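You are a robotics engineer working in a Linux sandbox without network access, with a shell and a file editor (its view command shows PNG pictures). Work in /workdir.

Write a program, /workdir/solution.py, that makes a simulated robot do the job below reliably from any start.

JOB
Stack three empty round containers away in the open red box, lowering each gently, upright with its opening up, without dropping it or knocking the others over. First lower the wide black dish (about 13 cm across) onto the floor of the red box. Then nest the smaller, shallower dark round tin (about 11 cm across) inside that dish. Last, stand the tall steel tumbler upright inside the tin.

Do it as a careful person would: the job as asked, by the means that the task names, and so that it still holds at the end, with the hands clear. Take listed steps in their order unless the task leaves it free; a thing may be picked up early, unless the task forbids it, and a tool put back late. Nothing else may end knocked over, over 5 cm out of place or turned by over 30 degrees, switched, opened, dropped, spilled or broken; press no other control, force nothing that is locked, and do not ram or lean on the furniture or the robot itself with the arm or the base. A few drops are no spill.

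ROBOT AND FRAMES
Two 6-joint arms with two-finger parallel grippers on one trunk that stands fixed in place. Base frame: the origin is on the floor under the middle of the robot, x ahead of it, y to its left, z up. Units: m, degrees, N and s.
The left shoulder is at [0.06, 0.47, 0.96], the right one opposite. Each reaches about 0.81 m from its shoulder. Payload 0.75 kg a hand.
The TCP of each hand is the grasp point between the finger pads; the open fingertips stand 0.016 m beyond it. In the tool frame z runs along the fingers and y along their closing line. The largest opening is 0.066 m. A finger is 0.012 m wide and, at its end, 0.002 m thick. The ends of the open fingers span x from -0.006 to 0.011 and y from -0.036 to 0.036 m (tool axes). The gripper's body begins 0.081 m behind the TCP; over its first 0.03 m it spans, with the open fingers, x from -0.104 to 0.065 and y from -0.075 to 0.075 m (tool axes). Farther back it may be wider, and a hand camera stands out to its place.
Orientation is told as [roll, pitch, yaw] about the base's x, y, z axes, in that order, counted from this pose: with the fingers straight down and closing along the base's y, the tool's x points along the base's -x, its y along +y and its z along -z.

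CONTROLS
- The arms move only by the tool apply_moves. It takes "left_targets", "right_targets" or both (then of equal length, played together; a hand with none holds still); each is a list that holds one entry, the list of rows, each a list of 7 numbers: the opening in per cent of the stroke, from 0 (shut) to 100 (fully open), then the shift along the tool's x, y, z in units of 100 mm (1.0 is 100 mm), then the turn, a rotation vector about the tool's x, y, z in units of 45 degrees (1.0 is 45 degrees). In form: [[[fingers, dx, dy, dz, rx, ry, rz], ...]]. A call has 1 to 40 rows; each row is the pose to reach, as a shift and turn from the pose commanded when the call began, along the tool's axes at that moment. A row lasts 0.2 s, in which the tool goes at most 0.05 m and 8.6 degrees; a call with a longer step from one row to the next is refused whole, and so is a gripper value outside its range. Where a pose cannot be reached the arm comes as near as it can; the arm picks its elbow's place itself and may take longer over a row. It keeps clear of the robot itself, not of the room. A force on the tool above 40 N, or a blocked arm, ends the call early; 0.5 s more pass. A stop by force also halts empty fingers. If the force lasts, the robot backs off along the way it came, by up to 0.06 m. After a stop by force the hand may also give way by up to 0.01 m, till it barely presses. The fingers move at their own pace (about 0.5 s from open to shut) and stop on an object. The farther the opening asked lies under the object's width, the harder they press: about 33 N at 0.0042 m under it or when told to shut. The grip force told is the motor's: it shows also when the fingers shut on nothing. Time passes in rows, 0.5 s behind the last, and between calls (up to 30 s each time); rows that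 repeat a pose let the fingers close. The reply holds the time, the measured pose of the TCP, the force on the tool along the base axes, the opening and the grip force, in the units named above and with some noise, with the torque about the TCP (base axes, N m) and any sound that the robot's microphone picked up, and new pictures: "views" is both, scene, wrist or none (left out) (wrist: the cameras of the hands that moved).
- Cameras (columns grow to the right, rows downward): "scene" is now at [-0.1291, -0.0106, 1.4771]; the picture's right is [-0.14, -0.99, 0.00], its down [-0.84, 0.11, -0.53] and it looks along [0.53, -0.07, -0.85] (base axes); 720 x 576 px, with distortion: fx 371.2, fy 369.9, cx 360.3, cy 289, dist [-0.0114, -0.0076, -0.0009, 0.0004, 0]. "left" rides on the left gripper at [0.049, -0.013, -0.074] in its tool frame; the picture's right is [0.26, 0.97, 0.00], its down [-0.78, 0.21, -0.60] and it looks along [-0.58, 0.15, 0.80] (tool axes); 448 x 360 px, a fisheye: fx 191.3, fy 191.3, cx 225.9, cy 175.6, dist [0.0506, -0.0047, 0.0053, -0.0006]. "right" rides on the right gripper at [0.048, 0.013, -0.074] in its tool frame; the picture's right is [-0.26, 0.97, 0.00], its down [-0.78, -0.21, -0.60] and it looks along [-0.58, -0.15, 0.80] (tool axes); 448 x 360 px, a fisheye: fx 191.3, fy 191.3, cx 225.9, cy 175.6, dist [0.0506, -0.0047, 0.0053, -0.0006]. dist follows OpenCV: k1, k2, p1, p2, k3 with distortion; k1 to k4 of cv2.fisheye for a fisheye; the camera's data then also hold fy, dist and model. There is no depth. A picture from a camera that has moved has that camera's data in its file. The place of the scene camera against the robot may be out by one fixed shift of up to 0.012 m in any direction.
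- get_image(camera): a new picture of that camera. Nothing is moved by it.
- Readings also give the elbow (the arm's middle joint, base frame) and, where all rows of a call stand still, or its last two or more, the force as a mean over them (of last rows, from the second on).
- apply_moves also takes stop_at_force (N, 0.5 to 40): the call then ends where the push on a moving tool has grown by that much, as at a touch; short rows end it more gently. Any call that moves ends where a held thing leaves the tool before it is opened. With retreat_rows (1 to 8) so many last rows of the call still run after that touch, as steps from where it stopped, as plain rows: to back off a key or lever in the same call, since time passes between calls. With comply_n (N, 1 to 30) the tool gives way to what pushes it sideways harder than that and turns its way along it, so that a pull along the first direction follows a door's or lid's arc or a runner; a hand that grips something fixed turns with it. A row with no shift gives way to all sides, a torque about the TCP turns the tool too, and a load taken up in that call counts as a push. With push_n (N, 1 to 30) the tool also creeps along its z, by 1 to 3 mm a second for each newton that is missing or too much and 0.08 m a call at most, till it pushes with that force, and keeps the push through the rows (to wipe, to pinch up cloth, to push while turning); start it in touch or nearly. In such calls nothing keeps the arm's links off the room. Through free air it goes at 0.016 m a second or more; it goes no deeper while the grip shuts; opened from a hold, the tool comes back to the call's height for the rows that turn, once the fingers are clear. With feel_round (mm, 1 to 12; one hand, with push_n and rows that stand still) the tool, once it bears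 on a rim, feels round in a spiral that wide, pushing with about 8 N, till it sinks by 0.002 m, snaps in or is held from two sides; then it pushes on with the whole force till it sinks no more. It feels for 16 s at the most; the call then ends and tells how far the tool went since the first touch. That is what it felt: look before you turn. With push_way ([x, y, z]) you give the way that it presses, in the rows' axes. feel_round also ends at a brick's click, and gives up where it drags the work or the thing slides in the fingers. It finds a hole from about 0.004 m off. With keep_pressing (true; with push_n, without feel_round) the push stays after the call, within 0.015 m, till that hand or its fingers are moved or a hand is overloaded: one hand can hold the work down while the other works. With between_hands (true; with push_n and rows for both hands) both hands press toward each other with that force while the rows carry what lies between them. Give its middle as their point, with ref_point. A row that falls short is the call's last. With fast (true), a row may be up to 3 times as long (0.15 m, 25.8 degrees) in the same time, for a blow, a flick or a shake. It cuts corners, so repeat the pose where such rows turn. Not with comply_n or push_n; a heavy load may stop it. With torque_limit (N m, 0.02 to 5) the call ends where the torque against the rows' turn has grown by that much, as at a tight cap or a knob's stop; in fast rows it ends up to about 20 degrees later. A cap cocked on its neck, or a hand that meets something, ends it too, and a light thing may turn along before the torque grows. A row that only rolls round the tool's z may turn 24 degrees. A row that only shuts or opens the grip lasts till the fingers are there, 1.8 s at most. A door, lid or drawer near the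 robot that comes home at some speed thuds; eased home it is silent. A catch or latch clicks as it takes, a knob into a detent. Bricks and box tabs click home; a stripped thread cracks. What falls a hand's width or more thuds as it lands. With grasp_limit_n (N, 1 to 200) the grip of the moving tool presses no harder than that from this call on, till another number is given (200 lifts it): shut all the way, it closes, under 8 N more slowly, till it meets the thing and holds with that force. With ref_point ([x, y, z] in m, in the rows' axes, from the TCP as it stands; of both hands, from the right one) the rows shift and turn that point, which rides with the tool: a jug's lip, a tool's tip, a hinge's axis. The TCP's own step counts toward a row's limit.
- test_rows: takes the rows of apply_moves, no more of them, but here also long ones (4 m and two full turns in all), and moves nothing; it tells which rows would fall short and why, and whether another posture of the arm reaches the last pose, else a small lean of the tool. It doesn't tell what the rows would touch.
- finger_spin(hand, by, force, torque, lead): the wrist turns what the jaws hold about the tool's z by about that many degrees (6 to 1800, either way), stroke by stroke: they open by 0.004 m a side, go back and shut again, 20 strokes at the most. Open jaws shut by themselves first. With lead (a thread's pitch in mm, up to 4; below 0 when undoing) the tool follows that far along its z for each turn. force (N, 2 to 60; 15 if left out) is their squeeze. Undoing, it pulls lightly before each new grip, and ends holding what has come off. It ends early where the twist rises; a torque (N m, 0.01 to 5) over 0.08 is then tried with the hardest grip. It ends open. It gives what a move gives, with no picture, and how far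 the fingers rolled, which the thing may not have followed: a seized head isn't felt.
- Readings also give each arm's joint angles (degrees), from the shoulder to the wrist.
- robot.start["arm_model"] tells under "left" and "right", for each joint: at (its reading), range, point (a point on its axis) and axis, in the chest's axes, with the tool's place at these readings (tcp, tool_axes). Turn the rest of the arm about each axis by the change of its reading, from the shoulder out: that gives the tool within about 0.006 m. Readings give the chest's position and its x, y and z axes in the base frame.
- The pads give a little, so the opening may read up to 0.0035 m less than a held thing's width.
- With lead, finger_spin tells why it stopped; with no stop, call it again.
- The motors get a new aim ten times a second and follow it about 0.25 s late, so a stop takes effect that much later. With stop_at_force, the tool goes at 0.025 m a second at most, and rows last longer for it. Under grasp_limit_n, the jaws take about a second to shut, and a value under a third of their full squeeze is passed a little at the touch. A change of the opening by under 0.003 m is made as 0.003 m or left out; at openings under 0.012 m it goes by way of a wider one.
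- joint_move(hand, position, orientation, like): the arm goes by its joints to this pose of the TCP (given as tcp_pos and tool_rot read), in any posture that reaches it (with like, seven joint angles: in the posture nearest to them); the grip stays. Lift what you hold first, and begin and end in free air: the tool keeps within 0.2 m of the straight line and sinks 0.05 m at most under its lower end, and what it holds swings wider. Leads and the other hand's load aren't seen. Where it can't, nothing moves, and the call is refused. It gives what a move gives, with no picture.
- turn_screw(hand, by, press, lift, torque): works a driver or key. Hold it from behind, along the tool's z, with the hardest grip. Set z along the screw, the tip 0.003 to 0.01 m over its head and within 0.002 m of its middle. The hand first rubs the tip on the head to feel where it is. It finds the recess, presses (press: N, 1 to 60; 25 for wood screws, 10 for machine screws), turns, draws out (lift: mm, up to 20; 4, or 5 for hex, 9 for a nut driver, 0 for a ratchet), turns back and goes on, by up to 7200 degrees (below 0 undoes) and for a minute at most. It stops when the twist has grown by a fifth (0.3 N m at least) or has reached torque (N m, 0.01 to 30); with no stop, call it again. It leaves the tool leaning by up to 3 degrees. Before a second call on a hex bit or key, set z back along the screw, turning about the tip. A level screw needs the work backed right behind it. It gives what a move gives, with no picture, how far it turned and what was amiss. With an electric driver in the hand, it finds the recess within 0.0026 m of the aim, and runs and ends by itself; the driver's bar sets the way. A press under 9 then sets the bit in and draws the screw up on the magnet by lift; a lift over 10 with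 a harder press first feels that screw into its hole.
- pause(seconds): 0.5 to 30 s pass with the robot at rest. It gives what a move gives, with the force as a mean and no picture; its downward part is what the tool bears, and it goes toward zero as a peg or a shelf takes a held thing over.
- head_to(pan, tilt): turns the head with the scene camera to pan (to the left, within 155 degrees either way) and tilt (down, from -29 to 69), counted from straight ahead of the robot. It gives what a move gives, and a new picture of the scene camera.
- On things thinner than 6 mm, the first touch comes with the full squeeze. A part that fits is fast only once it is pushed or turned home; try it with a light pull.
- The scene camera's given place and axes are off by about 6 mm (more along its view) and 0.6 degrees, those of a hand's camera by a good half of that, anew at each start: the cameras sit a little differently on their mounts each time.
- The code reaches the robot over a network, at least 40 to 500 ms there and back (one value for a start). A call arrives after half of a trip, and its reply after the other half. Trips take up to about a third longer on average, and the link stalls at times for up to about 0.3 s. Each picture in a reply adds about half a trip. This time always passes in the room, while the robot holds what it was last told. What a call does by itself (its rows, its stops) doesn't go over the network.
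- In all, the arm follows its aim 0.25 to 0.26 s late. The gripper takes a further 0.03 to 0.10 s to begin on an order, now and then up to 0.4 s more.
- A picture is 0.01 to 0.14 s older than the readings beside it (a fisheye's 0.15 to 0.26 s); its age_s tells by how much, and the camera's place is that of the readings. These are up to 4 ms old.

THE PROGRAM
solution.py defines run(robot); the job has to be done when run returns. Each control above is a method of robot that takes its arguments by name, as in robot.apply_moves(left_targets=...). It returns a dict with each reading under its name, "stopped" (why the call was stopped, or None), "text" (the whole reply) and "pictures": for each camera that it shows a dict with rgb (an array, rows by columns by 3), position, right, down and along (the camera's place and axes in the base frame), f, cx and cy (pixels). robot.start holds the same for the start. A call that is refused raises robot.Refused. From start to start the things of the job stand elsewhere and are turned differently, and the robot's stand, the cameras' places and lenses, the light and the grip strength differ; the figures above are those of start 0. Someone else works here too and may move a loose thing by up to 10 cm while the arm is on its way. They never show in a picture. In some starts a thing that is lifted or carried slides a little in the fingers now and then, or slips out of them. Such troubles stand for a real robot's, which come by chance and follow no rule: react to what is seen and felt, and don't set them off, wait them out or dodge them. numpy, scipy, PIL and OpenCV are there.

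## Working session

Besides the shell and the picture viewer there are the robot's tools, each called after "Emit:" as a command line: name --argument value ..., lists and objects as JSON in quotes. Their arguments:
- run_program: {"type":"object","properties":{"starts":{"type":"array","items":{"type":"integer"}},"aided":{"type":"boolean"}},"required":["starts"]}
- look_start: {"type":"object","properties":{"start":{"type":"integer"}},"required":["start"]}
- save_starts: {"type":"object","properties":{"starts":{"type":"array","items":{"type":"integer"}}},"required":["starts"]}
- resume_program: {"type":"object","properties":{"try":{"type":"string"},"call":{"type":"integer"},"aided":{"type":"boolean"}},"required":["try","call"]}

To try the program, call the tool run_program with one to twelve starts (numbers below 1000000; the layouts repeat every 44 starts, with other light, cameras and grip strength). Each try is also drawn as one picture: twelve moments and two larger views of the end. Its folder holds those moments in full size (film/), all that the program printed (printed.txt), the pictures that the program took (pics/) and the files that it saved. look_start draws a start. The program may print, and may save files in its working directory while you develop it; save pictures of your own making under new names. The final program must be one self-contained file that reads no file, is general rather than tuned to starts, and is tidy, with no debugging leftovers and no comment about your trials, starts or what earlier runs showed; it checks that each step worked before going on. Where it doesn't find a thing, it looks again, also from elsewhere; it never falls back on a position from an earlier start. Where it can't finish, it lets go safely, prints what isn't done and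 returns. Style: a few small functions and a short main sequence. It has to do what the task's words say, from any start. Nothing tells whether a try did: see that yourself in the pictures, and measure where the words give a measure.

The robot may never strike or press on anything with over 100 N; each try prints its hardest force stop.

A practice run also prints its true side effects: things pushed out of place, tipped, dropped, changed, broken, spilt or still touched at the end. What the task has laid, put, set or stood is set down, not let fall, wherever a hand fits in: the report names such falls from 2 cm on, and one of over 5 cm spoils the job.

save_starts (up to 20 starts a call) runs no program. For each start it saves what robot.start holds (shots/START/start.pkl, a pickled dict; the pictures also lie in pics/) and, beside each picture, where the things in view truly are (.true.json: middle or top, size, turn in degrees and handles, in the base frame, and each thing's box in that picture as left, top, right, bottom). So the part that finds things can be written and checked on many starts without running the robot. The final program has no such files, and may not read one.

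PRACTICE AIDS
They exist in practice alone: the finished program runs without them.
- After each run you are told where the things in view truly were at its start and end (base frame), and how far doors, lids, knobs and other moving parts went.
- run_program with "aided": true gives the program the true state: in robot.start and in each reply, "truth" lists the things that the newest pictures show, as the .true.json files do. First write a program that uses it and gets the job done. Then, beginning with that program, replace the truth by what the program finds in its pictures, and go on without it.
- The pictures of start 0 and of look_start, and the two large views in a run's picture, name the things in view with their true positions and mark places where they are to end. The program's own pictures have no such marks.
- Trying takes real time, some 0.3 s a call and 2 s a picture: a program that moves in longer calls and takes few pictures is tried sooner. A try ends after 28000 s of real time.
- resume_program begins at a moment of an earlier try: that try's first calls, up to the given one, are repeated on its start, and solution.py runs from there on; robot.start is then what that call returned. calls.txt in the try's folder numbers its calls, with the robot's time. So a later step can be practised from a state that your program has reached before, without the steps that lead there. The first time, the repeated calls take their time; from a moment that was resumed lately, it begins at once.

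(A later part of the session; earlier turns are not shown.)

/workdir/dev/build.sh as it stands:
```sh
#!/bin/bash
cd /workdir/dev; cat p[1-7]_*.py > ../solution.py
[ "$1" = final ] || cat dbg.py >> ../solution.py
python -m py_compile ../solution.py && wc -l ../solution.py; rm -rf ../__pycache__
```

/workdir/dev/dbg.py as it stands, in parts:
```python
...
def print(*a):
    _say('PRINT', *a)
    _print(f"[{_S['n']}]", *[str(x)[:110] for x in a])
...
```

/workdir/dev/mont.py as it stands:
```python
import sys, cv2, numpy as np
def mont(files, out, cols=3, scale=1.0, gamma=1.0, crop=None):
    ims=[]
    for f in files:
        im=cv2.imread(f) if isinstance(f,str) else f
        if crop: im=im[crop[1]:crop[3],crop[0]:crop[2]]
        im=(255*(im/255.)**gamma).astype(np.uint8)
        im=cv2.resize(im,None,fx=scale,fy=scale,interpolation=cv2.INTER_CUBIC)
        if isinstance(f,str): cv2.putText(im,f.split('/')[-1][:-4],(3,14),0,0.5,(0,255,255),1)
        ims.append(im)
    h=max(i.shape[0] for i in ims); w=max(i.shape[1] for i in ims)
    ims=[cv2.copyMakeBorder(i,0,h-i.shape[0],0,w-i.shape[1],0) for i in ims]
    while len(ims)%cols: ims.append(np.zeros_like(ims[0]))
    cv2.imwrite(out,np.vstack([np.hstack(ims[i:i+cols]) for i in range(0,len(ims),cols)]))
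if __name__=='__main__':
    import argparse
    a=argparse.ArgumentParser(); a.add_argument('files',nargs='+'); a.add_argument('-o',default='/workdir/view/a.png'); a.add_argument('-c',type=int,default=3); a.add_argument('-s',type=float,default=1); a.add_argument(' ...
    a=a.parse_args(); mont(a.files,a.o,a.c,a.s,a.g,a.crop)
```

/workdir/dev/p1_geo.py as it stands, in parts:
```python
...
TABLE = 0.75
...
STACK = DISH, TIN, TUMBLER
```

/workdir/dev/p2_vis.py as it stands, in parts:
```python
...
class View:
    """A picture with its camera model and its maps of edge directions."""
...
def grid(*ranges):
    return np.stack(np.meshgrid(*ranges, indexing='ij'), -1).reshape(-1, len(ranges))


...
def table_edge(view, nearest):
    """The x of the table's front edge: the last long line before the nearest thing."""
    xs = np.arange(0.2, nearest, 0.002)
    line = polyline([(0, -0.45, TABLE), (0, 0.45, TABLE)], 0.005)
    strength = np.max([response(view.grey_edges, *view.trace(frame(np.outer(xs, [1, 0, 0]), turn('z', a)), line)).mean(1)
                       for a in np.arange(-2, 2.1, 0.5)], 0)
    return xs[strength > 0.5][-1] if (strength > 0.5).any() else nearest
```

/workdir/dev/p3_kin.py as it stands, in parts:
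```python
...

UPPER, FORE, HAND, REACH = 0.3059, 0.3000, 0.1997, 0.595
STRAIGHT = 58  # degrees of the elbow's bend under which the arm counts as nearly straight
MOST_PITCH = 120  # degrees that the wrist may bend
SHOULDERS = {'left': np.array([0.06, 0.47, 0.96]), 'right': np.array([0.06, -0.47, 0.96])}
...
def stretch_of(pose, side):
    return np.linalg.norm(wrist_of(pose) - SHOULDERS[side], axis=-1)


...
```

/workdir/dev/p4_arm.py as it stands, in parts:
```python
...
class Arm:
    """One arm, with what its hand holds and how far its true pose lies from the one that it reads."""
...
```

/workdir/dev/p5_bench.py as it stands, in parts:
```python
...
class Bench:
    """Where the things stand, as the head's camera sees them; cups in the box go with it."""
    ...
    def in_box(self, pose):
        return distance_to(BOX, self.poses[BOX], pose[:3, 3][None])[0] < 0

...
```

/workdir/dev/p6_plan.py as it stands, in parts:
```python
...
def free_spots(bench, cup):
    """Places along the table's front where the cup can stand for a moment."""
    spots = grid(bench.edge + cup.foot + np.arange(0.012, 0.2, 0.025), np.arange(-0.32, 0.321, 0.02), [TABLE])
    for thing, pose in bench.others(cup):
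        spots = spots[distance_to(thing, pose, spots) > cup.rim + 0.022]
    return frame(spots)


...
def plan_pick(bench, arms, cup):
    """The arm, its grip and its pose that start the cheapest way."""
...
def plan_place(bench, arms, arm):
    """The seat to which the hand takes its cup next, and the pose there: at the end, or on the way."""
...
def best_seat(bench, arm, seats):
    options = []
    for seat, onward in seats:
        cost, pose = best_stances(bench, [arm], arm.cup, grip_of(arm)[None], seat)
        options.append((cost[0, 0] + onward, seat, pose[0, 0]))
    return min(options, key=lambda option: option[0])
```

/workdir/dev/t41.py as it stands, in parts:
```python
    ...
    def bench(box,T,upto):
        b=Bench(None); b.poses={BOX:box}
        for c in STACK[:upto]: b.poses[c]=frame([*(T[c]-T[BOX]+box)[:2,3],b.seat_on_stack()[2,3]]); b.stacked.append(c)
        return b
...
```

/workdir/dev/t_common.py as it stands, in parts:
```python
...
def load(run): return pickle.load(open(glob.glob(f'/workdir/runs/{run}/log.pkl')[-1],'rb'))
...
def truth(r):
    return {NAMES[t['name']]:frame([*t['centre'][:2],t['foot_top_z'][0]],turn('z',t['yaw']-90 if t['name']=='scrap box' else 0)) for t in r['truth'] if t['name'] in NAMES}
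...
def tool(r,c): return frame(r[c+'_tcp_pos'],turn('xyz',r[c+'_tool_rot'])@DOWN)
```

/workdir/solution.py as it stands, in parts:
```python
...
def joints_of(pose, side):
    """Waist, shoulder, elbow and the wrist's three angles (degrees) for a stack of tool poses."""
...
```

```bash
cd /workdir/dev; cp bak021/solution_final_022.py ../solution.py; grep -h -o "^\[[0-9]*\] P[IL][A-Z]* .*stretch [0-9.]*" ../runs/0{17,18,19,20,23}_*/trace.txt | awk '{print $2, $NF}' | python -c "
import sys,numpy as np
d=[l.split() for l in sys.stdin]
for k in ('PICK','PLACE'):
    v=np.array([float(x[1]) for x in d if x[0]==k]); print(k,len(v),np.histogram(v,[0,550,565,575,580,585,590,595,600,700])[0])
"; cat plan1.py; ls -t t*.py | head -8; cat t41.py t40.py | head -80; cat > t46.py <<'E'
from t_common import *
# calls by least elbow angle, and the share that were stopped
rows=[]
for d in sorted(glob.glob('/workdir/runs/0[12][0-9]_*/log.pkl')):
    name=d.split('/')[-2]
    if name<'017' : continue
    L=pickle.load(open(d,'rb')); prev={}
    for t,r in L:
        if t!='apply_moves': continue
        k=list(r['kw'])[0]; h=k.split('_')[0]; q=joints_of(tool(r,h)[None],h)[0]
        if h in prev: rows.append((min(q[2],prev[h]),bool(r['stopped'])))
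        prev[h]=q[2]
rows=np.array(rows); b=[0,22,24,26,28,30,33,36,40,50,58,200]
print(b); print(np.histogram(rows[:,0],b)[0]); print(np.histogram(rows[rows[:,1]>0,0],b)[0])
E
python t46.py
```

```text
PICK 159 [131  11   9   2   1   2   1   0   2]
PLACE 130 [67 29 18  6  8  2  0  0  0]
import numpy as np, json, itertools, time, sys
from scipy.spatial.transform import Rotation as Rot
from plan0 import layout, grip_pts, WALLS, SH
np.set_printoptions(suppress=True,linewidth=200,precision=3)
G=grip_pts()
KIND={'dish':dict(r=.065,h=.046,flare=11,depths=(.022,.014)),'tin':dict(r=.053,h=.032,flare=0,depths=(.019,.013)),'tum':dict(r=.036,h=.114,flare=4,depths=(.025,))}
L1,L2,L3=.3059,.3,.2
def ik(p,R,sh):
    w=p-L3*R[...,2]-sh; d=np.linalg.norm(w,axis=-1); psi=np.arctan2(w[...,1],w[...,0])
    beta=np.arccos(w[...,2]/d)+np.arccos(np.clip((L2**2+d*d-L1**2)/(2*L2*d),-1,1))
    c,s,cb,sb=np.cos(psi),np.sin(psi),np.cos(beta),np.sin(beta)
    f=np.stack([c*sb,s*sb,cb],-1)
    m=np.einsum('...i,...ij->...j',f,R)
    return d,np.degrees(np.arccos(np.clip(m[...,2],-1,1))),np.degrees(np.arctan2(m[...,1],-m[...,0]))
def options(k):
    K=KIND[k]
    grips=np.array(list(itertools.product((1,-1),range(-35,36,5),K['depths'])),float)
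    st=np.array(list(itertools.product(range(0,360,15),(0,5,11) if k=='dish' else (0,5))),float)
    fl,t,de=[np.repeat(v,len(st)) for v in grips.T]; az,dr=[np.tile(v,len(grips)) for v in st.T]
    return grips,st,fl,t,de,az,dr
def costs(k,spots,zb,world,yaw0=0,inbox=False):
    K=KIND[k]; grips,st,fl,t,de,az,dr=options(k); az=az+yaw0
    R=Rot.from_euler('ZXY',np.column_stack([az-90,dr-K['flare'],t]),degrees=True).as_matrix()@np.diag([-1.,1,-1])
    R=R*np.stack([fl,fl,np.ones_like(fl)],-1)[:,None,:]
    a=np.radians(az); off=np.column_stack([K['r']*np.cos(a),K['r']*np.sin(a),zb+K['h']+0*a])+R[:,:,2]*(de-.016)[:,None]
    pts=(off[:,None]+np.einsum('nij,kj->nki',R,G if inbox or k!='x' else G)).astype(np.float32)
    out=[];arg=[];info=[]
    bc,yaw=world['box']; c,s=np.cos(np.radians(yaw)),np.sin(np.radians(yaw))
    for sp in spots:
        p=off+[*sp,0]; C=[]
        for arm in 'LR':
            d0,b0,s0=ik(p,R,SH[arm]); d1,b1,s1=ik(p+[0,0,.893-zb],R,SH[arm])
            d=np.maximum(d0,d1)
            C.append(np.where((d<.597)&(np.minimum(b0,b1)>22)&(np.maximum(b0,b1)<120)&(np.maximum(abs(s0),abs(s1))<165),(np.maximum(d-.565,0)/.03)**2,np.inf))
        C=np.array(C); ok=np.isfinite(C).any(0)
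        P=pts[ok]+np.array([*sp,0],np.float32); x,y,z=P[...,0]-bc[0],P[...,1]-bc[1],P[...,2]-.75
        u,v=c*x+s*y,c*y-s*x; cl=z.min(1)
        for wu,wv,hu,hv,h in (WALLS if inbox else [(0,0,.1175,.075,.125)]):
            q=np.maximum(abs(u-wu)-hu,0)**2+np.maximum(abs(v-wv)-hv,0)**2+np.maximum(z-h,0)**2; cl=np.minimum(cl,np.sqrt(q.min(1)))
        for n,cc in world['cups'].items():
            if n!=k: cl=np.minimum(cl,np.sqrt((np.maximum(np.hypot(P[...,0]-cc[0],P[...,1]-cc[1])-KIND[n]['r'],0)**2+np.maximum(z-KIND[n]['h'],0)**2).min(1)))
        lo,hi=(.002,.010) if inbox else (.006,.02)
        full=np.zeros(len(ok)); full[ok]=cl
        C+=np.where(full>lo,2*(np.maximum(hi-full,0)/(hi-lo))**2,np.inf)+(dr/(11 if k=='dish' else 7))**2+.5*(t/20)**2+.5*(de<.015)
        C=C.reshape(2*len(grips),len(st)); out.append(C.min(1)); arg.append(C.argmin(1)); info.append(full.reshape(len(grips),-1))
    return np.array(out),np.array(arg),info,grips,st
def free_spots(k,world):
    r=KIND[k]['r']; bc,yaw=world['box']; c,s=np.cos(np.radians(yaw)),np.sin(np.radians(yaw)); S=[]
    for x in np.arange(world['edge']+r+.012,.56,.025):
        for y in np.arange(-.3,.301,.02):
            u,v=c*(x-bc[0])+s*(y-bc[1]),c*(y-bc[1])-s*(x-bc[0])
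            if np.hypot(max(abs(u)-.1175,0),max(abs(v)-.075,0))<r+.02: continue
            if any(np.hypot(x-cc[0],y-cc[1])<r+KIND[n]['r']+.025 for n,cc in world['cups'].items() if n!=k): continue
            if max(np.hypot(x-.06,y-.47),np.hypot(x-.06,y+.47))<.78: S.append((x,y))
    return np.array(S+[(2,2)])
if __name__=='__main__':
  for s in range(44):
    o,yaw=layout(s); t0=time.time()
    edge=min(min(o[k][0]-KIND[k]['r'] for k in KIND),o['box'][0]-.11*abs(np.cos(np.radians(yaw)))-.07*abs(np.sin(np.radians(yaw))),.33)
    world={'box':(o['box'],yaw),'cups':{k:o[k] for k in KIND},'edge':edge}
    ax=np.array([np.cos(np.radians(yaw)),np.sin(np.radians(yaw))]); US=(-.025,-.012,0,.012,.025,.032); res={}
    for k,zb in (('dish',.754),('tin',.756),('tum',.758)):
        A=costs(k,[o[k]],.75,world); Z=costs(k,[o['box']+u*ax for u in US],zb,world,yaw,True); S=free_spots(k,world); M=costs(k,S,.75,world)
        grips,st=A[3:]; n=len(grips); rows=[]
        def desc(X,i,g): return f'az{st[X[1][i,g],0]:.0f} dr{st[X[1][i,g],1]:.0f} cl{1000*X[2][i][g%n,X[1][i,g]]:.0f}'
        def gd(g): return f'{"LR"[g//n]} t{grips[g%n,1]:.0f} d{grips[g%n,2]*1000:.0f}'
        for i,u in enumerate(US):
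            d=A[0][0]+Z[0][i]; g=d.argmin(); best=(d[g],f'{gd(g)} [{desc(A,0,g)} > {desc(Z,i,g)}]')
            a=A[0][0]+M[0]; b=M[0]+Z[0][i]; tot=a.min(1)+b.min(1)+3; j=tot.argmin()
            if tot[j]<best[0]: best=(tot[j],f'{gd(a[j].argmin())} via {S[j]} {gd(b[j].argmin())} [{desc(M,j,b[j].argmin())} > {desc(Z,i,b[j].argmin())}]')
            rows.append(best)
        res[k]=rows; del world['cups'][k]
    i=np.argmin([sum(res[k][i][0] for k in res) for i in range(len(US))])
    print(s,'u',US[i],' | '.join(f'{k} {res[k][i][0]:.1f} {res[k][i][1] if res[k][i][0]>2 else res[k][i][1][:1]}' for k in res),flush=True)
t45.py
t44.py
t43.py
t42.py
t41.py
t40.py
t39.py
t38.py
# true / false scores of the in-box check, and of the table search for a cup that is not on the table
from t_common import *
S=collections.defaultdict(list)
for d in sorted(sum((glob.glob(f'/workdir/runs/{a}') for a in sys.argv[1].split()),[])):
    L=pickle.load(open(d+'/log.pkl','rb')); nm=d[15:].replace('_start','/'); R={r['n']:r for t,r in L if 'kw' in r}; seen=set()
    def level(v,b,cup):
        seat=b.seat_on_stack(); room=b.stacked[-1].foot-cup.foot+.008 if b.stacked else .06; sh=np.arange(-room,room+.001,.003)
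        return v.find(cup,seat@frame(grid(sh,sh,[0])),(.005,.005,.002,1,1,4),b.others(cup))
    def bench(box,T,upto):
        b=Bench(None); b.poses={BOX:box}
        for c in STACK[:upto]: b.poses[c]=frame([*(T[c]-T[BOX]+box)[:2,3],b.seat_on_stack()[2,3]]); b.stacked.append(c)
        return b
    inb=lambda T:[c for c in STACK if c in T and distance_to(BOX,T[BOX],T[c][None,:3,3]+[0,0,.005])[0]<0 and T[c][2,3]<.77]
    for t,r in L:
        if t=='head_to':
            T=truth(r); k=len(inb(T)); key=(k,r['kw']['pan'],r['kw']['tilt'])
            if key in seen or k<1: continue
            seen.add(key); v=View(r['pictures']['scene']); box=search_table(v,BOX,[]).pose
            if box[:3,0]@T[BOX][:3,0]<0: box=v.refine(BOX,box@HALF_TURN,FLAT).pose
            if k>=2: f=level(v,bench(box,T,2),TUMBLER); S['head tumbler '+str(k==3)].append((f.score,nm,r['n'],f.count))
            if k==1:
                o=[(BOX,box)]+[(c,frame([*(T[c]-T[BOX]+box)[:2,3],TABLE])) for c in STACK[1:] if c in T]
                for c in STACK: f=search_table(v,c,o); S['table false '+c.name].append((f.score,nm,r['n'],f.count))
        if t=='fit' and r['name']=='red box' and r['score']>.5 and R[r['n']]['pictures']:
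            p=R[r['n']]; (h,pic),=p['pictures'].items(); T=truth(p)
            if p.get(h+'_grip_width',[x for n,x in R.items() if n<r['n'] and h+'_grip_width' in x][-1][h+'_grip_width'])<.06 or BOX not in T: continue
            k=len(inb(T)); v=View(pic); v.eye,v.axes=r['eye'],r['axes']; v.clear=np.unpackbits(r['clear'])[:v.clear.size].reshape(v.clear.shape).astype(np.float32)
            if inb(T)!=list(STACK[:k]) or k==0 and ('e',) in seen: continue
            if k==0: seen.add(('e',))
            v.look_from(frame([*T[BOX][:2,3],TABLE],T[BOX][:3,:3])@np.linalg.inv(r['pose'])@frame(v.eye,v.axes)); box=frame([*T[BOX][:2,3],TABLE],T[BOX][:3,:3])
            if k<3: f=level(v,bench(box,T,k),STACK[k]); S['hand False '+STACK[k].name].append((f.score,nm,r['n'],f.count))
for k,v in sorted(S.items()): print(k,len(v),*[f'{n}:{c}={s:.2f}(n{m})' for s,n,c,m in sorted(v,reverse='True' not in k)[:5]],'median %.2f'%np.median([x[0] for x in v]))
# replay the logged looks through the present code: lowest scores by kind of fit, and what plumb does
from t_common import *
import os
SH={s.name:s for s in (BOX,*STACK)}
F=[]; f0=View.find
def find(v,shape,*a,**k):
    o=f0(v,shape,*a,**k); F.append((shape,o)); return o
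View.find=find
S=collections.defaultdict(list); tilt=lambda p:np.degrees(np.arccos(min(1,p[2,2])))
for d in sorted(sum((glob.glob(f'/workdir/runs/{a}') for a in sys.argv[1].split()),[])):
    if not os.path.exists(d+'/ev.pkl') or d.endswith('015_start21'): continue
    L=pickle.load(open(d+'/log.pkl','rb')); R={r['n']:r for t,r in L if 'kw' in r}; nm=d[15:].replace('_start','/')
    class Rb:
        start=L[0][1]
        def get_image(s,**k): return R[s.n]
        apply_moves=get_image
    rb=Rb(); arms={h:Arm(rb,h) for h in SHOULDERS}; b=Bench(rb); b.alarm=lambda t:None; fresh=False
    for e in pickle.load(open(d+'/ev.pkl','rb')):
        a=arms[e[1]]
        if e[0]=='cup': a.cup=SH.get(e[2]); a.hold=e[3]; fresh=True; continue
        if e[2] not in R: break
        rb.n,a.grip=e[2:4]; F.clear(); g0=a.hold
        try:
            if e[0]=='send': a.send(np.eye(4)[None])
            elif e[0]=='look': a.look(play=.008*fresh) if a.cup or a.grip==OPEN else None; fresh=fresh and not a.cup
            elif e[0]=='watch':
                if a.cup is TUMBLER:
                    a.plumb(b.look_past(a)); T=[t for t in R[rb.n]['truth'] if t['name']=='steel tumbler']; f=F[-1][1]
                    print(nm,rb.n,'plumb %.2f n%d'%(f.score,f.count),'true',T[0]['tilt'] if T else None,'before %.0f fit %.0f change %.0f'%(tilt(a.pose@g0),tilt(f.pose),gap_between(g0,a.hold)[1]),'sd',np.sqrt(np.diag(f.covariance))[3:5])
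                continue
            else: b.poses={SH[k]:p for k,p in e[6].items()}; b.sight(a,[SH[k] for k in e[4]],e[5])
        except Mishap: pass
        first=True
        for sh,f in F:
            if isinstance(sh,Fingers): S['fingers'].append((f.score,nm,rb.n))
            elif sh is a.cup:
                if first: S['kept '+sh.name].append((f.score,nm,rb.n)); k=f.score
                else: S['kept-slid '+sh.name].append((k-f.score,nm,rb.n))
                first=False
            else: S['sight '+sh.name].append((f.score,nm,rb.n))
for k,v in sorted(S.items()): print(k,*[f'{n}:{c}={s:.2f}' for s,n,c in sorted(v)[:5]],'median %.2f'%np.median([x[0] for x in v]))
[0, 22, 24, 26, 28, 30, 33, 36, 40, 50, 58, 200]
[ 267  257   96   70   83  145  268  360  841  601 1990]
[3 7 3 1 0 0 0 0 0 0 0]
```

```bash
cd /workdir/dev; ls ../shots | sort -n | tr '\n' ' '; nproc; grep -n "def layout" -A12 plan0.py; cat > t47.py <<'E'
# offline plans for all layouts
from t_common import *
import json, multiprocessing as mp, types
def one(s):
    f=glob.glob(f'/workdir/shots/{s}/pics/*scene.true.json')[0]; tr=json.load(open(f)); tr=tr if isinstance(tr,list) else tr.get('things',tr)
    T={}
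    for g in glob.glob(f'/workdir/shots/{s}/pics/*.true.json'):
        t=json.load(open(g)); T.update(truth({'truth':t if isinstance(t,list) else t['things']}))
    st=pickle.load(open(f'/workdir/shots/{s}/start.pkl','rb')); v=View(st['pictures']['scene'])
    b=Bench(None); b.poses=dict(T); b.edge=table_edge(v,min(p[0,3] for p in T.values()))
    arms=[]
    for side in SHOULDERS:
        a=Arm.__new__(Arm); a.side,a.cup,a.hold,a.error=side,None,None,np.zeros(6); arms.append(a)
    out=f'{s:2d} edge {b.edge:.3f}'
    for cup in STACK:
        if cup not in b.poses: return out+' missing'
        out+=f' | {cup.name}'
        for leg in range(6):
            a,g,p=plan_pick(b,arms,cup); a.cup,a.hold=cup,np.linalg.inv(g); del b.poses[cup]
            seat,q=plan_place(b,arms,a); c=best_seat(b,a,[(seat,0)])[0]; a.cup=None; b.poses[cup]=seat; b.set_downs[cup]+=1
            out+=f' {a.side[0].upper()}{1000*stretch_of(p,a.side):.0f}>{1000*stretch_of(q,a.side):.0f}(c{c:.1f})'
            if b.in_box(seat): b.stacked.append(cup); break
            out+=f'@{1000*(seat[0,3]-b.edge):.0f}'
    return out
if __name__=='__main__':
    with mp.Pool(4) as P: print('\n'.join(P.map(one,range(44))))
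E
OMP_NUM_THREADS=1 OPENBLAS_NUM_THREADS=1 timeout 560 python t47.py > plans_old.txt; cat plans_old.txt
```

```text
0 1 2 3 4 5 6 7 8 9 10 11 12 13 14 15 16 17 18 19 20 21 22 23 24 25 26 27 28 29 30 31 32 33 34 35 36 37 38 39 40 41 42 43 44 45 46 47 88 89 2
3:def layout(s):
4-    t={}
5-    for c in ['left','right','scene']:
6-        for x in json.load(open(f'/workdir/shots/{s}/pics/000_{c}.true.json'))['things']: t[x['name']]=x
7-    return {k:np.array(t[n]['centre'][:2]) for k,n in (('dish','black parts dish'),('tin','round tin'),('tum','steel tumbler'),('box','scrap box'))}, t['scrap box']['yaw']-90
8-SH={'L':np.array([.06,.47,.96]),'R':np.array([.06,-.47,.96])}
9-def grip_pts(g=0.01):
10-    P=[]
11-    for z,hx,oy in ((-.012,.014,.013),(-.03,.021,.02),(-.05,.028,.027),(-.07,.021,.027)):
12-        P+=[(x,s*(oy+g/2),z) for x in(-hx,0,hx) for s in(-1,1)]
13-    P+=[(x,y,-.081) for x in(-.021,-.007,.007,.021) for y in np.linspace(-.075,.075,16)]
14-    P+=[(x,y,-.105) for x in(-.025,.025) for y in np.linspace(-.075,.075,6)]
15-    P+=[(x,y,z) for x,z in((-.04,-.09),(-.05,-.118),(-.06,-.118),(-.07,-.115),(-.08,-.11),(-.092,-.105),(-.104,-.099),(-.118,-.135)) for y in(-.022,0,.022)]
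 0 edge 0.350 | dish R429>574(c0.1) | tin R576>520(c0.0) | tumbler L451>534(c0.0)@40 R537>476(c0.0)
 1 edge 0.296 | dish R453>527(c0.0) | tin R575>470(c0.5) | tumbler L453>530(c0.0)@40 R527>484(c0.0)
 2 edge 0.356 | dish R532>498(c0.0) | tin L432>494(c0.0)@65 R575>510(c0.5) | tumbler L454>581(c1.2)
 3 edge 0.296 | dish R363>553(c2.1) | tin L429>575(c0.6) | tumbler L377>560(c0.1)
 4 edge 0.310 | dish R454>579(c0.4) | tin L360>529(c0.1) | tumbler L305>504(c0.0)
 5 edge 0.302 | dish R340>555(c0.0) | tin L566>478(c0.0)@65 R571>509(c0.0) | tumbler L367>567(c0.1)
 6 edge 0.310 | dish R516>578(c0.7) | tin R580>567(c0.5) | tumbler L348>579(c1.2)
 7 edge 0.318 | dish R398>454(c0.0) | tin R535>437(c0.0) | tumbler L432>535(c0.0)@40 R525>447(c0.0)
 8 edge 0.312 | dish R541>572(c0.4) | tin L361>531(c0.1) | tumbler L428>530(c0.0)
 9 edge 0.302 | dish R322>469(c0.0) | tin R583>499(c1.2) | tumbler L310>567(c0.2)
10 edge 0.304 | dish R355>576(c0.2) | tin R580>401(c0.0)@65 R381>546(c0.0) | tumbler L422>563(c0.1)
11 edge 0.316 | dish R400>380(c0.0) | tin R549>433(c0.0) | tumbler R563>359(c0.0)
12 edge 0.362 | dish R437>587(c8.8) | tin L346>569(c0.3) | tumbler L504>553(c0.0)
13 edge 0.302 | dish R364>578(c1.8) | tin L334>574(c0.1) | tumbler L506>521(c0.0)
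14 edge 0.352 | dish R459>553(c0.0) | tin R580>519(c2.5) | tumbler L529>501(c0.0)@40 R559>535(c0.0)
15 edge 0.318 | dish R473>491(c0.0) | tin L391>503(c0.0)@65 R561>542(c0.0) | tumbler L511>525(c0.0)@40 R531>532(c0.0)
16 edge 0.354 | dish R339>505(c0.0) | tin L496>521(c0.0)@65 R567>519(c0.0) | tumbler L434>536(c0.0)@40 R536>508(c0.0)
17 edge 0.302 | dish R438>581(c1.0) | tin L364>585(c1.7) | tumbler L486>543(c0.0)
18 edge 0.372 | dish R451>572(c0.5) | tin L535>551(c0.0)@65 R561>534(c0.0) | tumbler L549>535(c0.0)@40 R546>475(c0.0)
19 edge 0.308 | dish R528>581(c2.3) | tin L374>577(c1.4) | tumbler L275>558(c0.0)
20 edge 0.316 | dish R298>559(c2.1) | tin L379>580(c0.6) | tumbler L411>556(c0.1)
21 edge 0.354 | dish R306>581(c0.9) | tin R546>540(c0.0) | tumbler L563>531(c0.0)@40 R534>479(c0.0)
22 edge 0.362 | dish R511>574(c2.6) | tin L376>458(c0.0)@65 R581>534(c5.3) | tumbler L365>574(c0.3)
23 edge 0.308 | dish R510>580(c3.0) | tin L325>566(c0.1) | tumbler L450>523(c0.0)
24 edge 0.350 | dish R527>357(c0.0) | tin R549>417(c0.0) | tumbler L486>534(c0.0)@40 R535>412(c0.0)
25 edge 0.346 | dish R314>579(c0.7) | tin L568>448(c0.0)@65 R584>583(c3.1) | tumbler L300>570(c0.2)
26 edge 0.300 | dish R414>544(c0.2) | tin L452>563(c0.5) | tumbler L454>551(c0.0)
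27 edge 0.302 | dish R411>384(c0.0) | tin R581>433(c1.2) | tumbler L467>568(c0.2)
28 edge 0.306 | dish R340>585(c1.3) | tin L453>572(c1.7) | tumbler L294>541(c0.0)
29 edge 0.290 | dish R375>510(c0.0) | tin L351>429(c0.0)@65 R571>515(c0.5) | tumbler L486>566(c0.2)
30 edge 0.296 | dish R463>362(c0.0) | tin R579>406(c1.2) | tumbler L412>574(c0.4)
31 edge 0.350 | dish R497>425(c0.0) | tin R546>478(c0.0) | tumbler L530>534(c0.0)@40 R535>469(c0.0)
32 edge 0.356 | dish R292>573(c1.7) | tin R582>550(c0.0) | tumbler L532>537(c0.0)@40 R537>488(c0.0)
33 edge 0.306 | dish R452>565(c0.0) | tin R530>507(c0.0) | tumbler L496>535(c0.0)@40 R531>536(c0.0)
34 edge 0.298 | dish R389>556(c0.0) | tin L340>408(c0.0)@65 R585>560(c1.3) | tumbler L521>563(c0.2)
35 edge 0.308 | dish R509>575(c1.7) | tin L341>479(c0.0) | tumbler L328>536(c0.0)
36 edge 0.286 | dish R373>562(c2.1) | tin L385>551(c0.0)@65 R499>568(c0.5) | tumbler L484>534(c0.0)@40 R521>558(c0.1)
37 edge 0.366 | dish R514>429(c0.0)@70 L577>524(c7.9) | tin L471>563(c0.5) | tumbler L449>561(c0.1)
38 edge 0.292 | dish R346>575(c0.5) | tin L496>554(c0.0)@65 R521>531(c0.0) | tumbler L313>528(c0.0)@40 R499>466(c0.0)
39 edge 0.292 | dish R461>558(c0.0) | tin L447>567(c0.0) | tumbler L382>551(c0.0)
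40 edge 0.352 | dish R308>442(c0.0) | tin L386>554(c0.0)@65 R558>514(c0.0) | tumbler L552>535(c0.0)@40 R536>504(c0.0)
41 edge 0.314 | dish R464>541(c0.0) | tin L341>583(c3.1) | tumbler L328>564(c0.1)
42 edge 0.308 | dish R446>567(c0.0) | tin L533>544(c0.0)@65 R546>499(c0.0) | tumbler L401>530(c0.0)@40 R532>526(c0.0)
43 edge 0.316 | dish R453>521(c0.0) | tin L320>546(c0.0) | tumbler L453>516(c0.0)
```

```bash
cd /workdir/dev; python - <<'E'
import re
s=open('p3_kin.py').read()
old="UPPER, FORE, HAND, REACH = 0.3059, 0.3000, 0.1997, 0.595\n"
new="UPPER, FORE, HAND = 0.3059, 0.3000, 0.1997\nREACH = 0.586  # from shoulder to wrist; a straighter arm does not follow its commands well\n"
assert old in s; open('p3_kin.py','w').write(s.replace(old,new))
s=open('p6_plan.py').read()
old="bench.edge + cup.foot + np.arange(0.012, 0.2, 0.025)"
assert old in s
s=s.replace(old,"bench.edge + np.arange(0.07, 0.26, 0.025)").replace('"""Places along the table\'s front where the cup can stand for a moment."""','"""Places on the table, safely back from its edge, where the cup can stand for a moment."""')
open('p6_plan.py','w').write(s)
E
grep -n "REACH" p*.py | grep -v plan[01]; OMP_NUM_THREADS=1 OPENBLAS_NUM_THREADS=1 timeout 560 python t47.py > plans_new.txt; grep @ plans_new.txt
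```

```text
p3_kin.py:6:REACH = 0.586  # from shoulder to wrist; a straighter arm does not follow its commands well
p3_kin.py:52:        if stretch_of(leant, side) < REACH:
p3_kin.py:67:    limit = np.sqrt(max(REACH, stretch_of(start, side)) ** 2 - wrist[:, 2:] ** 2)
 0 edge 0.350 | dish R429>574(c0.1) | tin R576>520(c0.0) | tumbler L448>551(c0.0)@70 R547>465(c0.0)
 1 edge 0.296 | dish R453>527(c0.0) | tin R575>470(c0.5) | tumbler L453>530(c0.0)@70 R535>484(c0.0)
 2 edge 0.356 | dish R532>498(c0.0) | tin L432>497(c0.0)@70 R578>510(c0.5) | tumbler L454>581(c1.2)
 5 edge 0.302 | dish R340>555(c0.0) | tin L568>480(c0.0)@70 R574>509(c0.0) | tumbler L367>567(c0.1)
 7 edge 0.318 | dish R398>454(c0.0) | tin R535>437(c0.0) | tumbler L432>533(c0.0)@70 R533>447(c0.0)
10 edge 0.304 | dish R355>576(c0.2) | tin R580>405(c0.0)@70 R385>546(c0.0) | tumbler L422>563(c0.1)
14 edge 0.352 | dish R459>553(c0.0) | tin R580>519(c2.5) | tumbler L529>499(c0.0)@70 R567>462(c0.0)
15 edge 0.318 | dish R473>491(c0.0) | tin L391>506(c0.0)@70 R563>542(c0.0) | tumbler L511>533(c0.0)@70 R543>529(c0.0)
16 edge 0.354 | dish R339>505(c0.0) | tin L496>524(c0.0)@70 R570>519(c0.0) | tumbler L449>549(c0.0)@70 R554>508(c0.0)
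18 edge 0.372 | dish R451>572(c0.5) | tin L535>554(c0.0)@70 R556>534(c0.0) | tumbler L549>551(c0.0)@70 R551>516(c0.0)
21 edge 0.354 | dish R306>581(c0.9) | tin R546>540(c0.0) | tumbler L563>534(c0.0)@70 R533>479(c0.0)
22 edge 0.362 | dish R511>574(c2.6) | tin L376>448(c0.0)@70 R586>457(c0.0)@70 R438>576(c0.6) | tumbler L365>574(c0.3)
24 edge 0.350 | dish R527>357(c0.0) | tin R549>417(c0.0) | tumbler L483>551(c0.0)@70 R551>412(c0.0)
25 edge 0.346 | dish R314>579(c0.7) | tin L568>436(c0.0)@70 R578>301(c0.0)@95 R355>547(c0.0) | tumbler L300>570(c0.2)
29 edge 0.290 | dish R375>510(c0.0) | tin L351>432(c0.0)@70 R573>515(c0.5) | tumbler L486>566(c0.2)
31 edge 0.350 | dish R497>425(c0.0) | tin R546>478(c0.0) | tumbler L527>551(c0.0)@70 R551>469(c0.0)
32 edge 0.356 | dish R292>573(c1.7) | tin R582>550(c0.0) | tumbler L533>550(c0.0)@70 R550>492(c0.0)
33 edge 0.306 | dish R452>565(c0.0) | tin R530>507(c0.0) | tumbler L496>529(c0.0)@70 R532>536(c0.0)
34 edge 0.298 | dish R389>556(c0.0) | tin L353>405(c0.0)@70 R589>561(c2.5) | tumbler L521>563(c0.2)
36 edge 0.286 | dish R373>562(c2.1) | tin L385>554(c0.0)@70 R502>568(c0.5) | tumbler L484>534(c0.0)@70 R532>558(c0.1)
37 edge 0.366 | dish R514>429(c0.0)@70 L577>524(c7.9) | tin L471>563(c0.5) | tumbler L449>561(c0.1)
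38 edge 0.292 | dish R346>575(c0.5) | tin L496>539(c0.0)@70 R541>531(c0.0) | tumbler L313>535(c0.0)@70 R513>466(c0.0)
40 edge 0.352 | dish R308>442(c0.0) | tin L386>554(c0.0)@70 R560>514(c0.0) | tumbler L548>548(c0.0)@70 R552>501(c0.0)
42 edge 0.308 | dish R446>567(c0.0) | tin L533>547(c0.0)@70 R549>499(c0.0) | tumbler L401>530(c0.0)@70 R533>526(c0.0)
```

```bash
cd /workdir/dev; python - <<'E'
s=open('p6_plan.py').read()
old="bench.edge + np.arange(0.07, 0.26, 0.025)"
assert old in s
s=s.replace("    spots = grid("+old+", np.arange(-0.32, 0.321, 0.02), [TABLE])","    nearest = bench.edge + cup.foot + cup.height / 3\n    spots = grid(nearest + np.arange(0, 0.19, 0.025), np.arange(-0.32, 0.321, 0.02), [TABLE])")
s=s.replace('"""Places on the table, safely back from its edge, where the cup can stand for a moment."""','"""Places where the cup can stand for a moment; the taller it is, the farther back from the table\'s edge."""')
open('p6_plan.py','w').write(s)
E
grep -n "def free_spots" -A9 p6_plan.py; OMP_NUM_THREADS=1 OPENBLAS_NUM_THREADS=1 timeout 560 python t47.py > plans_new.txt; grep @ plans_new.txt; ./build.sh
```

```text
81:def free_spots(bench, cup):
82-    """Places where the cup can stand for a moment; the taller it is, the farther back from the table's edge."""
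83-    nearest = bench.edge + cup.foot + cup.height / 3
84-    spots = grid(nearest + np.arange(0, 0.19, 0.025), np.arange(-0.32, 0.321, 0.02), [TABLE])
85-    for thing, pose in bench.others(cup):
86-        spots = spots[distance_to(thing, pose, spots) > cup.rim + 0.022]
87-    return frame(spots)
88-
89-
90-def toll_for(bench, cup):
 0 edge 0.350 | dish R429>574(c0.1) | tin R576>520(c0.0) | tumbler L448>548(c0.0)@66 R551>476(c0.0)
 1 edge 0.296 | dish R453>527(c0.0) | tin R575>470(c0.5) | tumbler L453>535(c0.0)@66 R527>484(c0.0)
 2 edge 0.356 | dish R532>498(c0.0) | tin L432>493(c0.0)@64 R575>510(c0.5) | tumbler L454>581(c1.2)
 5 edge 0.302 | dish R340>555(c0.0) | tin L566>488(c0.0)@64 R571>509(c0.0) | tumbler L367>567(c0.1)
 7 edge 0.318 | dish R398>454(c0.0) | tin R535>437(c0.0) | tumbler L432>534(c0.0)@66 R531>447(c0.0)
10 edge 0.304 | dish R355>576(c0.2) | tin R580>400(c0.0)@64 R380>546(c0.0) | tumbler L422>563(c0.1)
14 edge 0.352 | dish R459>553(c0.0) | tin R580>519(c2.5) | tumbler L529>496(c0.0)@66 R560>539(c0.0)
15 edge 0.318 | dish R473>491(c0.0) | tin L391>503(c0.0)@64 R560>542(c0.0) | tumbler L511>534(c0.0)@66 R536>532(c0.0)
16 edge 0.354 | dish R339>505(c0.0) | tin L496>520(c0.0)@64 R567>519(c0.0) | tumbler L434>551(c0.0)@66 R552>508(c0.0)
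18 edge 0.372 | dish R451>572(c0.5) | tin L535>550(c0.0)@64 R560>534(c0.0) | tumbler L549>549(c0.0)@66 R548>516(c0.0)
21 edge 0.354 | dish R306>581(c0.9) | tin R546>540(c0.0) | tumbler L563>532(c0.0)@66 R531>479(c0.0)
22 edge 0.362 | dish R511>574(c2.6) | tin L376>458(c0.0)@64 R580>534(c5.3) | tumbler L365>574(c0.3)
24 edge 0.350 | dish R527>357(c0.0) | tin R549>417(c0.0) | tumbler L483>548(c0.0)@66 R548>412(c0.0)
25 edge 0.346 | dish R314>579(c0.7) | tin L568>447(c0.0)@64 R583>583(c3.1) | tumbler L300>570(c0.2)
29 edge 0.290 | dish R375>510(c0.0) | tin L351>428(c0.0)@64 R570>515(c0.5) | tumbler L486>566(c0.2)
31 edge 0.350 | dish R497>425(c0.0) | tin R546>478(c0.0) | tumbler L527>548(c0.0)@66 R548>469(c0.0)
32 edge 0.356 | dish R292>573(c1.7) | tin R582>550(c0.0) | tumbler L534>552(c0.0)@66 R552>488(c0.0)
33 edge 0.306 | dish R452>565(c0.0) | tin R530>507(c0.0) | tumbler L496>534(c0.0)@66 R530>536(c0.0)
34 edge 0.298 | dish R389>556(c0.0) | tin L340>408(c0.0)@64 R585>560(c1.3) | tumbler L521>563(c0.2)
36 edge 0.286 | dish R373>562(c2.1) | tin L385>551(c0.0)@64 R499>568(c0.5) | tumbler L484>532(c0.0)@66 R530>558(c0.1)
37 edge 0.366 | dish R514>431(c0.0)@73 L579>524(c7.9) | tin L471>563(c0.5) | tumbler L449>561(c0.1)
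38 edge 0.292 | dish R346>575(c0.5) | tin L496>553(c0.0)@64 R520>531(c0.0) | tumbler L313>535(c0.0)@66 R511>466(c0.0)
40 edge 0.352 | dish R308>442(c0.0) | tin L389>555(c0.0)@64 R557>514(c0.0) | tumbler L548>545(c0.0)@66 R550>501(c0.0)
42 edge 0.308 | dish R446>567(c0.0) | tin L533>544(c0.0)@64 R546>499(c0.0) | tumbler L401>535(c0.0)@66 R531>526(c0.0)
1174 ../solution.py
```

Emit:
run_program --starts '[396012,180436,2217,2266,2313,2360,2410,2457,2505,2527,2570,2610]' --aided true

```text
start 396012: the program ran to its end; ended at 336 s after 165 calls; force stops 0; side effects: none; picture: runs/030_start396012/film.png
truly, at the start (base frame, m): black parts dish middle [0.439, -0.184, 0.773], turned 122.0 degrees; scrap box middle [0.47, 0.064, 0.812], turned 132.0 degrees; round tin middle [0.416, 0.297, 0.766], turned -180.0 degrees; steel tumbler middle [0.569, 0.334, 0.807], turned 31.0 degrees
truly, at the end (base frame, m): black parts dish middle [0.497, 0.086, 0.777], turned -173.0 degrees; scrap box middle [0.468, 0.064, 0.813], turned 129.0 degrees; round tin middle [0.499, 0.086, 0.774], turned -157.0 degrees; steel tumbler middle [0.5, 0.08, 0.819], turned 93.0 degrees
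truly, parts that move: cooler motor shaft turns from 0 (shut) to 360 (open) degrees: -0 at the start, -0 to -0 on the way, -0 at the end; tester dial turns from 0 (shut) to 110 (open) degrees: 0 at the start, 0 to 0 on the way, 0 at the end
[165] The dish, the tin and the tumbler are stacked in the box.

start 180436: the program ran to its end; ended at 526 s after 271 calls; force stops 0; side effects: none; picture: runs/030_start180436/film.png
truly, at the start (base frame, m): black parts dish middle [0.378, -0.419, 0.773], turned -50.0 degrees; scrap box middle [0.542, -0.122, 0.812], turned 151.0 degrees; round tin middle [0.363, 0.162, 0.766], turned 19.0 degrees; steel tumbler middle [0.548, 0.332, 0.807], turned 88.0 degrees
truly, at the end (base frame, m): black parts dish middle [0.547, -0.108, 0.777], turned 97.0 degrees; scrap box middle [0.54, -0.12, 0.813], turned 152.0 degrees; round tin middle [0.546, -0.106, 0.774], turned 27.0 degrees; steel tumbler middle [0.547, -0.109, 0.819], turned 71.0 degrees
truly, parts that move: cooler motor shaft turns from 0 (shut) to 360 (open) degrees: -0 at the start, -0 to -0 on the way, -0 at the end; tester dial turns from 0 (shut) to 110 (open) degrees: 0 at the start, 0 to 0 on the way, 0 at the end
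[123] Starting afresh: the tin seems to have moved.
[271] The dish, the tin and the tumbler are stacked in the box.

start 2217: the program ran to its end; ended at 300 s after 161 calls; force stops 0; side effects: none; picture: runs/030_start2217/film.png
truly, at the start (base frame, m): black parts dish middle [0.387, -0.308, 0.773], turned -28.0 degrees; scrap box middle [0.416, -0.014, 0.812], turned 77.0 degrees; round tin middle [0.406, 0.235, 0.766], turned 164.0 degrees; steel tumbler middle [0.533, 0.259, 0.807], turned 179.0 degrees; tester dial middle [0.724, 0.285, 0.788], turned to 0.0 degrees (shut 0.0, open 110.0); yellow tester middle [0.71, 0.285, 0.766], turned 90.0 degrees; red test probe middle [0.68, 0.348, 0.756], turned 180.0 degrees; black test probe middle [0.68, 0.372, 0.756], turned 180.0 degrees
truly, at the end (base frame, m): black parts dish middle [0.393, -0.01, 0.777], turned -135.0 degrees; scrap box middle [0.416, -0.014, 0.813], turned 77.0 degrees; round tin middle [0.394, -0.011, 0.774], turned 136.0 degrees; steel tumbler middle [0.391, -0.015, 0.819], turned -166.0 degrees
truly, parts that move: tester dial turns from 0 (shut) to 110 (open) degrees: 0 at the start, 0 to 0 on the way, 0 at the end; cooler motor shaft turns from 0 (shut) to 360 (open) degrees: -0 at the start, -0 to -0 on the way, -0 at the end
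[161] The dish, the tin and the tumbler are stacked in the box.

start 2266: the program ran to its end; ended at 460 s after 253 calls; force stops 0; side effects: none; picture: runs/030_start2266/film.png
truly, at the start (base frame, m): black parts dish middle [0.484, -0.372, 0.773], turned 171.0 degrees; scrap box middle [0.501, -0.046, 0.812], turned 91.0 degrees; round tin middle [0.41, 0.235, 0.766], turned 73.0 degrees; steel tumbler middle [0.495, 0.381, 0.807], turned 6.0 degrees
truly, at the end (base frame, m): black parts dish middle [0.517, -0.038, 0.777], turned -51.0 degrees; scrap box middle [0.502, -0.042, 0.813], turned 91.0 degrees; round tin middle [0.519, -0.039, 0.774], turned 21.0 degrees; steel tumbler middle [0.511, -0.047, 0.819], turned -87.0 degrees
truly, parts that move: cooler motor shaft turns from 0 (shut) to 360 (open) degrees: -0 at the start, -0 to -0 on the way, -0 at the end; tester dial turns from 0 (shut) to 110 (open) degrees: 0 at the start, 0 to 0 on the way, 0 at the end
[253] The dish, the tin and the tumbler are stacked in the box.

start 2313: the program ran to its end; ended at 547 s after 258 calls; force stops 0; side effects: none; picture: runs/030_start2313/film.png
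truly, at the start (base frame, m): black parts dish middle [0.416, -0.323, 0.773], turned -94.0 degrees; scrap box middle [0.437, -0.091, 0.812], turned 161.0 degrees; round tin middle [0.577, 0.123, 0.766], turned -102.0 degrees; steel tumbler middle [0.436, 0.337, 0.807], turned -85.0 degrees
truly, at the end (base frame, m): black parts dish middle [0.431, -0.11, 0.777], turned 119.0 degrees; scrap box middle [0.437, -0.091, 0.813], turned 161.0 degrees; round tin middle [0.431, -0.111, 0.774], turned 156.0 degrees; steel tumbler middle [0.433, -0.113, 0.819], turned -158.0 degrees
truly, parts that move: tester dial turns from 0 (shut) to 110 (open) degrees: 0 at the start, 0 to 0 on the way, 0 at the end; cooler motor shaft turns from 0 (shut) to 360 (open) degrees: -0 at the start, -0 to -0 on the way, -0 at the end
[258] The dish, the tin and the tumbler are stacked in the box.

start 2360: the program ran to its end; ended at 316 s after 157 calls; force stops 0; side effects: none; picture: runs/030_start2360/film.png
truly, at the start (base frame, m): black parts dish middle [0.439, -0.286, 0.773], turned 135.0 degrees; scrap box middle [0.425, 0.004, 0.812], turned 47.0 degrees; round tin middle [0.508, 0.233, 0.766], turned 90.0 degrees; steel tumbler middle [0.373, 0.4, 0.807], turned 57.0 degrees
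truly, at the end (base frame, m): black parts dish middle [0.422, 0.002, 0.777], turned -71.0 degrees; scrap box middle [0.424, 0.003, 0.813], turned 47.0 degrees; round tin middle [0.423, 0.001, 0.774], turned 26.0 degrees; steel tumbler middle [0.421, -0.002, 0.819], turned 62.0 degrees
truly, parts that move: cooler motor shaft turns from 0 (shut) to 360 (open) degrees: -0 at the start, -0 to -0 on the way, -0 at the end; tester dial turns from 0 (shut) to 110 (open) degrees: 0 at the start, 0 to 0 on the way, 0 at the end
[157] The dish, the tin and the tumbler are stacked in the box.

start 2410: the program ran to its end; ended at 403 s after 219 calls; force stops 0; side effects: none; picture: runs/030_start2410/film.png
truly, at the start (base frame, m): black parts dish middle [0.385, -0.317, 0.773], turned -121.0 degrees; scrap box middle [0.398, -0.073, 0.812], turned 60.0 degrees; round tin middle [0.365, 0.219, 0.766], turned -178.0 degrees; steel tumbler middle [0.514, 0.165, 0.807], turned 157.0 degrees
truly, at the end (base frame, m): black parts dish middle [0.403, -0.073, 0.777], turned -17.0 degrees; scrap box middle [0.398, -0.073, 0.813], turned 60.0 degrees; round tin middle [0.402, -0.072, 0.774], turned -47.0 degrees; steel tumbler middle [0.402, -0.075, 0.819], turned -158.0 degrees
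truly, parts that move: cooler motor shaft turns from 0 (shut) to 360 (open) degrees: -0 at the start, -0 to -0 on the way, -0 at the end; tester dial turns from 0 (shut) to 110 (open) degrees: 0 at the start, 0 to 0 on the way, 0 at the end
[73] Starting afresh: the left hand does not see the tin.
[219] The dish, the tin and the tumbler are stacked in the box.

start 2457: the program ran to its end; ended at 503 s after 228 calls; force stops 0; side effects: none; picture: runs/030_start2457/film.png
truly, at the start (base frame, m): black parts dish middle [0.474, -0.235, 0.773], turned 130.0 degrees; scrap box middle [0.491, 0.062, 0.812], turned 96.0 degrees; round tin middle [0.521, 0.228, 0.766], turned 97.0 degrees; steel tumbler middle [0.503, 0.47, 0.807], turned 34.0 degrees
truly, at the end (base frame, m): black parts dish middle [0.525, 0.062, 0.777], turned 160.0 degrees; scrap box middle [0.494, 0.057, 0.813], turned 96.0 degrees; round tin middle [0.527, 0.062, 0.774], turned 160.0 degrees; steel tumbler middle [0.527, 0.059, 0.819], turned 50.0 degrees
truly, parts that move: cooler motor shaft turns from 0 (shut) to 360 (open) degrees: -0 at the start, -0 to -0 on the way, -0 at the end; tester dial turns from 0 (shut) to 110 (open) degrees: 0 at the start, 0 to 0 on the way, 0 at the end
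[27] Starting afresh: the right hand does not see the dish.
[228] The dish, the tin and the tumbler are stacked in the box.

start 2505: the program ran to its end; ended at 334 s after 174 calls; force stops 0; side effects: none; picture: runs/030_start2505/film.png
truly, at the start (base frame, m): black parts dish middle [0.425, -0.392, 0.773], turned 179.0 degrees; scrap box middle [0.358, -0.123, 0.812], turned 177.0 degrees; round tin middle [0.362, 0.189, 0.766], turned 26.0 degrees; steel tumbler middle [0.468, 0.398, 0.807], turned -134.0 degrees
truly, at the end (base frame, m): black parts dish middle [0.36, -0.116, 0.777], turned -172.0 degrees; scrap box middle [0.358, -0.123, 0.813], turned 177.0 degrees; round tin middle [0.359, -0.118, 0.774], turned -99.0 degrees; steel tumbler middle [0.357, -0.12, 0.819], turned 147.0 degrees
truly, parts that move: tester dial turns from 0 (shut) to 110 (open) degrees: 0 at the start, 0 to 0 on the way, 0 at the end; cooler motor shaft turns from 0 (shut) to 360 (open) degrees: -0 at the start, -0 to -0 on the way, -0 at the end
[73] Starting afresh: the tin seems to have moved.
[174] The dish, the tin and the tumbler are stacked in the box.

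start 2527: the program ran to its end; ended at 342 s after 180 calls; force stops 0; side effects: none; picture: runs/030_start2527/film.png
truly, at the start (base frame, m): black parts dish middle [0.503, -0.342, 0.773], turned -148.0 degrees; scrap box middle [0.438, -0.038, 0.812], turned 179.0 degrees; round tin middle [0.372, 0.158, 0.766], turned 10.0 degrees; steel tumbler middle [0.36, 0.298, 0.807], turned -172.0 degrees
truly, at the end (base frame, m): black parts dish middle [0.442, -0.001, 0.777], turned -41.0 degrees; scrap box middle [0.438, -0.038, 0.813], turned 179.0 degrees; round tin middle [0.441, -0.002, 0.774], turned -63.0 degrees; steel tumbler middle [0.44, -0.004, 0.819], turned 159.0 degrees
truly, parts that move: cooler motor shaft turns from 0 (shut) to 360 (open) degrees: -0 at the start, -0 to -0 on the way, -0 at the end; tester dial turns from 0 (shut) to 110 (open) degrees: 0 at the start, 0 to 0 on the way, 0 at the end
[28] Starting afresh: the dish seems to have moved.
[180] The dish, the tin and the tumbler are stacked in the box.

start 2570: the program ran to its end; ended at 522 s after 267 calls; force stops 0; side effects: none; picture: runs/030_start2570/film.png
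truly, at the start (base frame, m): black parts dish middle [0.607, -0.408, 0.773], turned -128.0 degrees; scrap box middle [0.518, -0.198, 0.812], turned 86.0 degrees; round tin middle [0.486, 0.064, 0.766], turned -104.0 degrees; steel tumbler middle [0.597, 0.194, 0.807], turned -7.0 degrees
truly, at the end (base frame, m): black parts dish middle [0.501, -0.199, 0.777], turned 131.0 degrees; scrap box middle [0.518, -0.198, 0.813], turned 86.0 degrees; round tin middle [0.499, -0.199, 0.774], turned 49.0 degrees; steel tumbler middle [0.495, -0.2, 0.819], turned -103.0 degrees
truly, parts that move: cooler motor shaft turns from 0 (shut) to 360 (open) degrees: -0 at the start, -0 to -0 on the way, -0 at the end; tester dial turns from 0 (shut) to 110 (open) degrees: 0 at the start, 0 to 0 on the way, 0 at the end
[30] Starting afresh: the dish seems to have moved.
[267] The dish, the tin and the tumbler are stacked in the box.

start 2610: the program ran to its end; ended at 462 s after 210 calls; force stops 0; side effects: none; picture: runs/030_start2610/film.png
truly, at the start (base frame, m): black parts dish middle [0.56, -0.386, 0.773], turned -82.0 degrees; scrap box middle [0.472, -0.116, 0.812], turned -133.0 degrees; round tin middle [0.422, 0.109, 0.766], turned 78.0 degrees; steel tumbler middle [0.571, 0.247, 0.807], turned -81.0 degrees
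truly, at the end (base frame, m): black parts dish middle [0.469, -0.114, 0.777], turned -98.0 degrees; scrap box middle [0.472, -0.116, 0.813], turned -133.0 degrees; round tin middle [0.469, -0.115, 0.774], turned -27.0 degrees; steel tumbler middle [0.464, -0.108, 0.819], turned 163.0 degrees
truly, parts that move: cooler motor shaft turns from 0 (shut) to 360 (open) degrees: -0 at the start, -0 to -0 on the way, -0 at the end; tester dial turns from 0 (shut) to 110 (open) degrees: 0 at the start, 0 to 0 on the way, 0 at the end
[210] The dish, the tin and the tumbler are stacked in the box.
```

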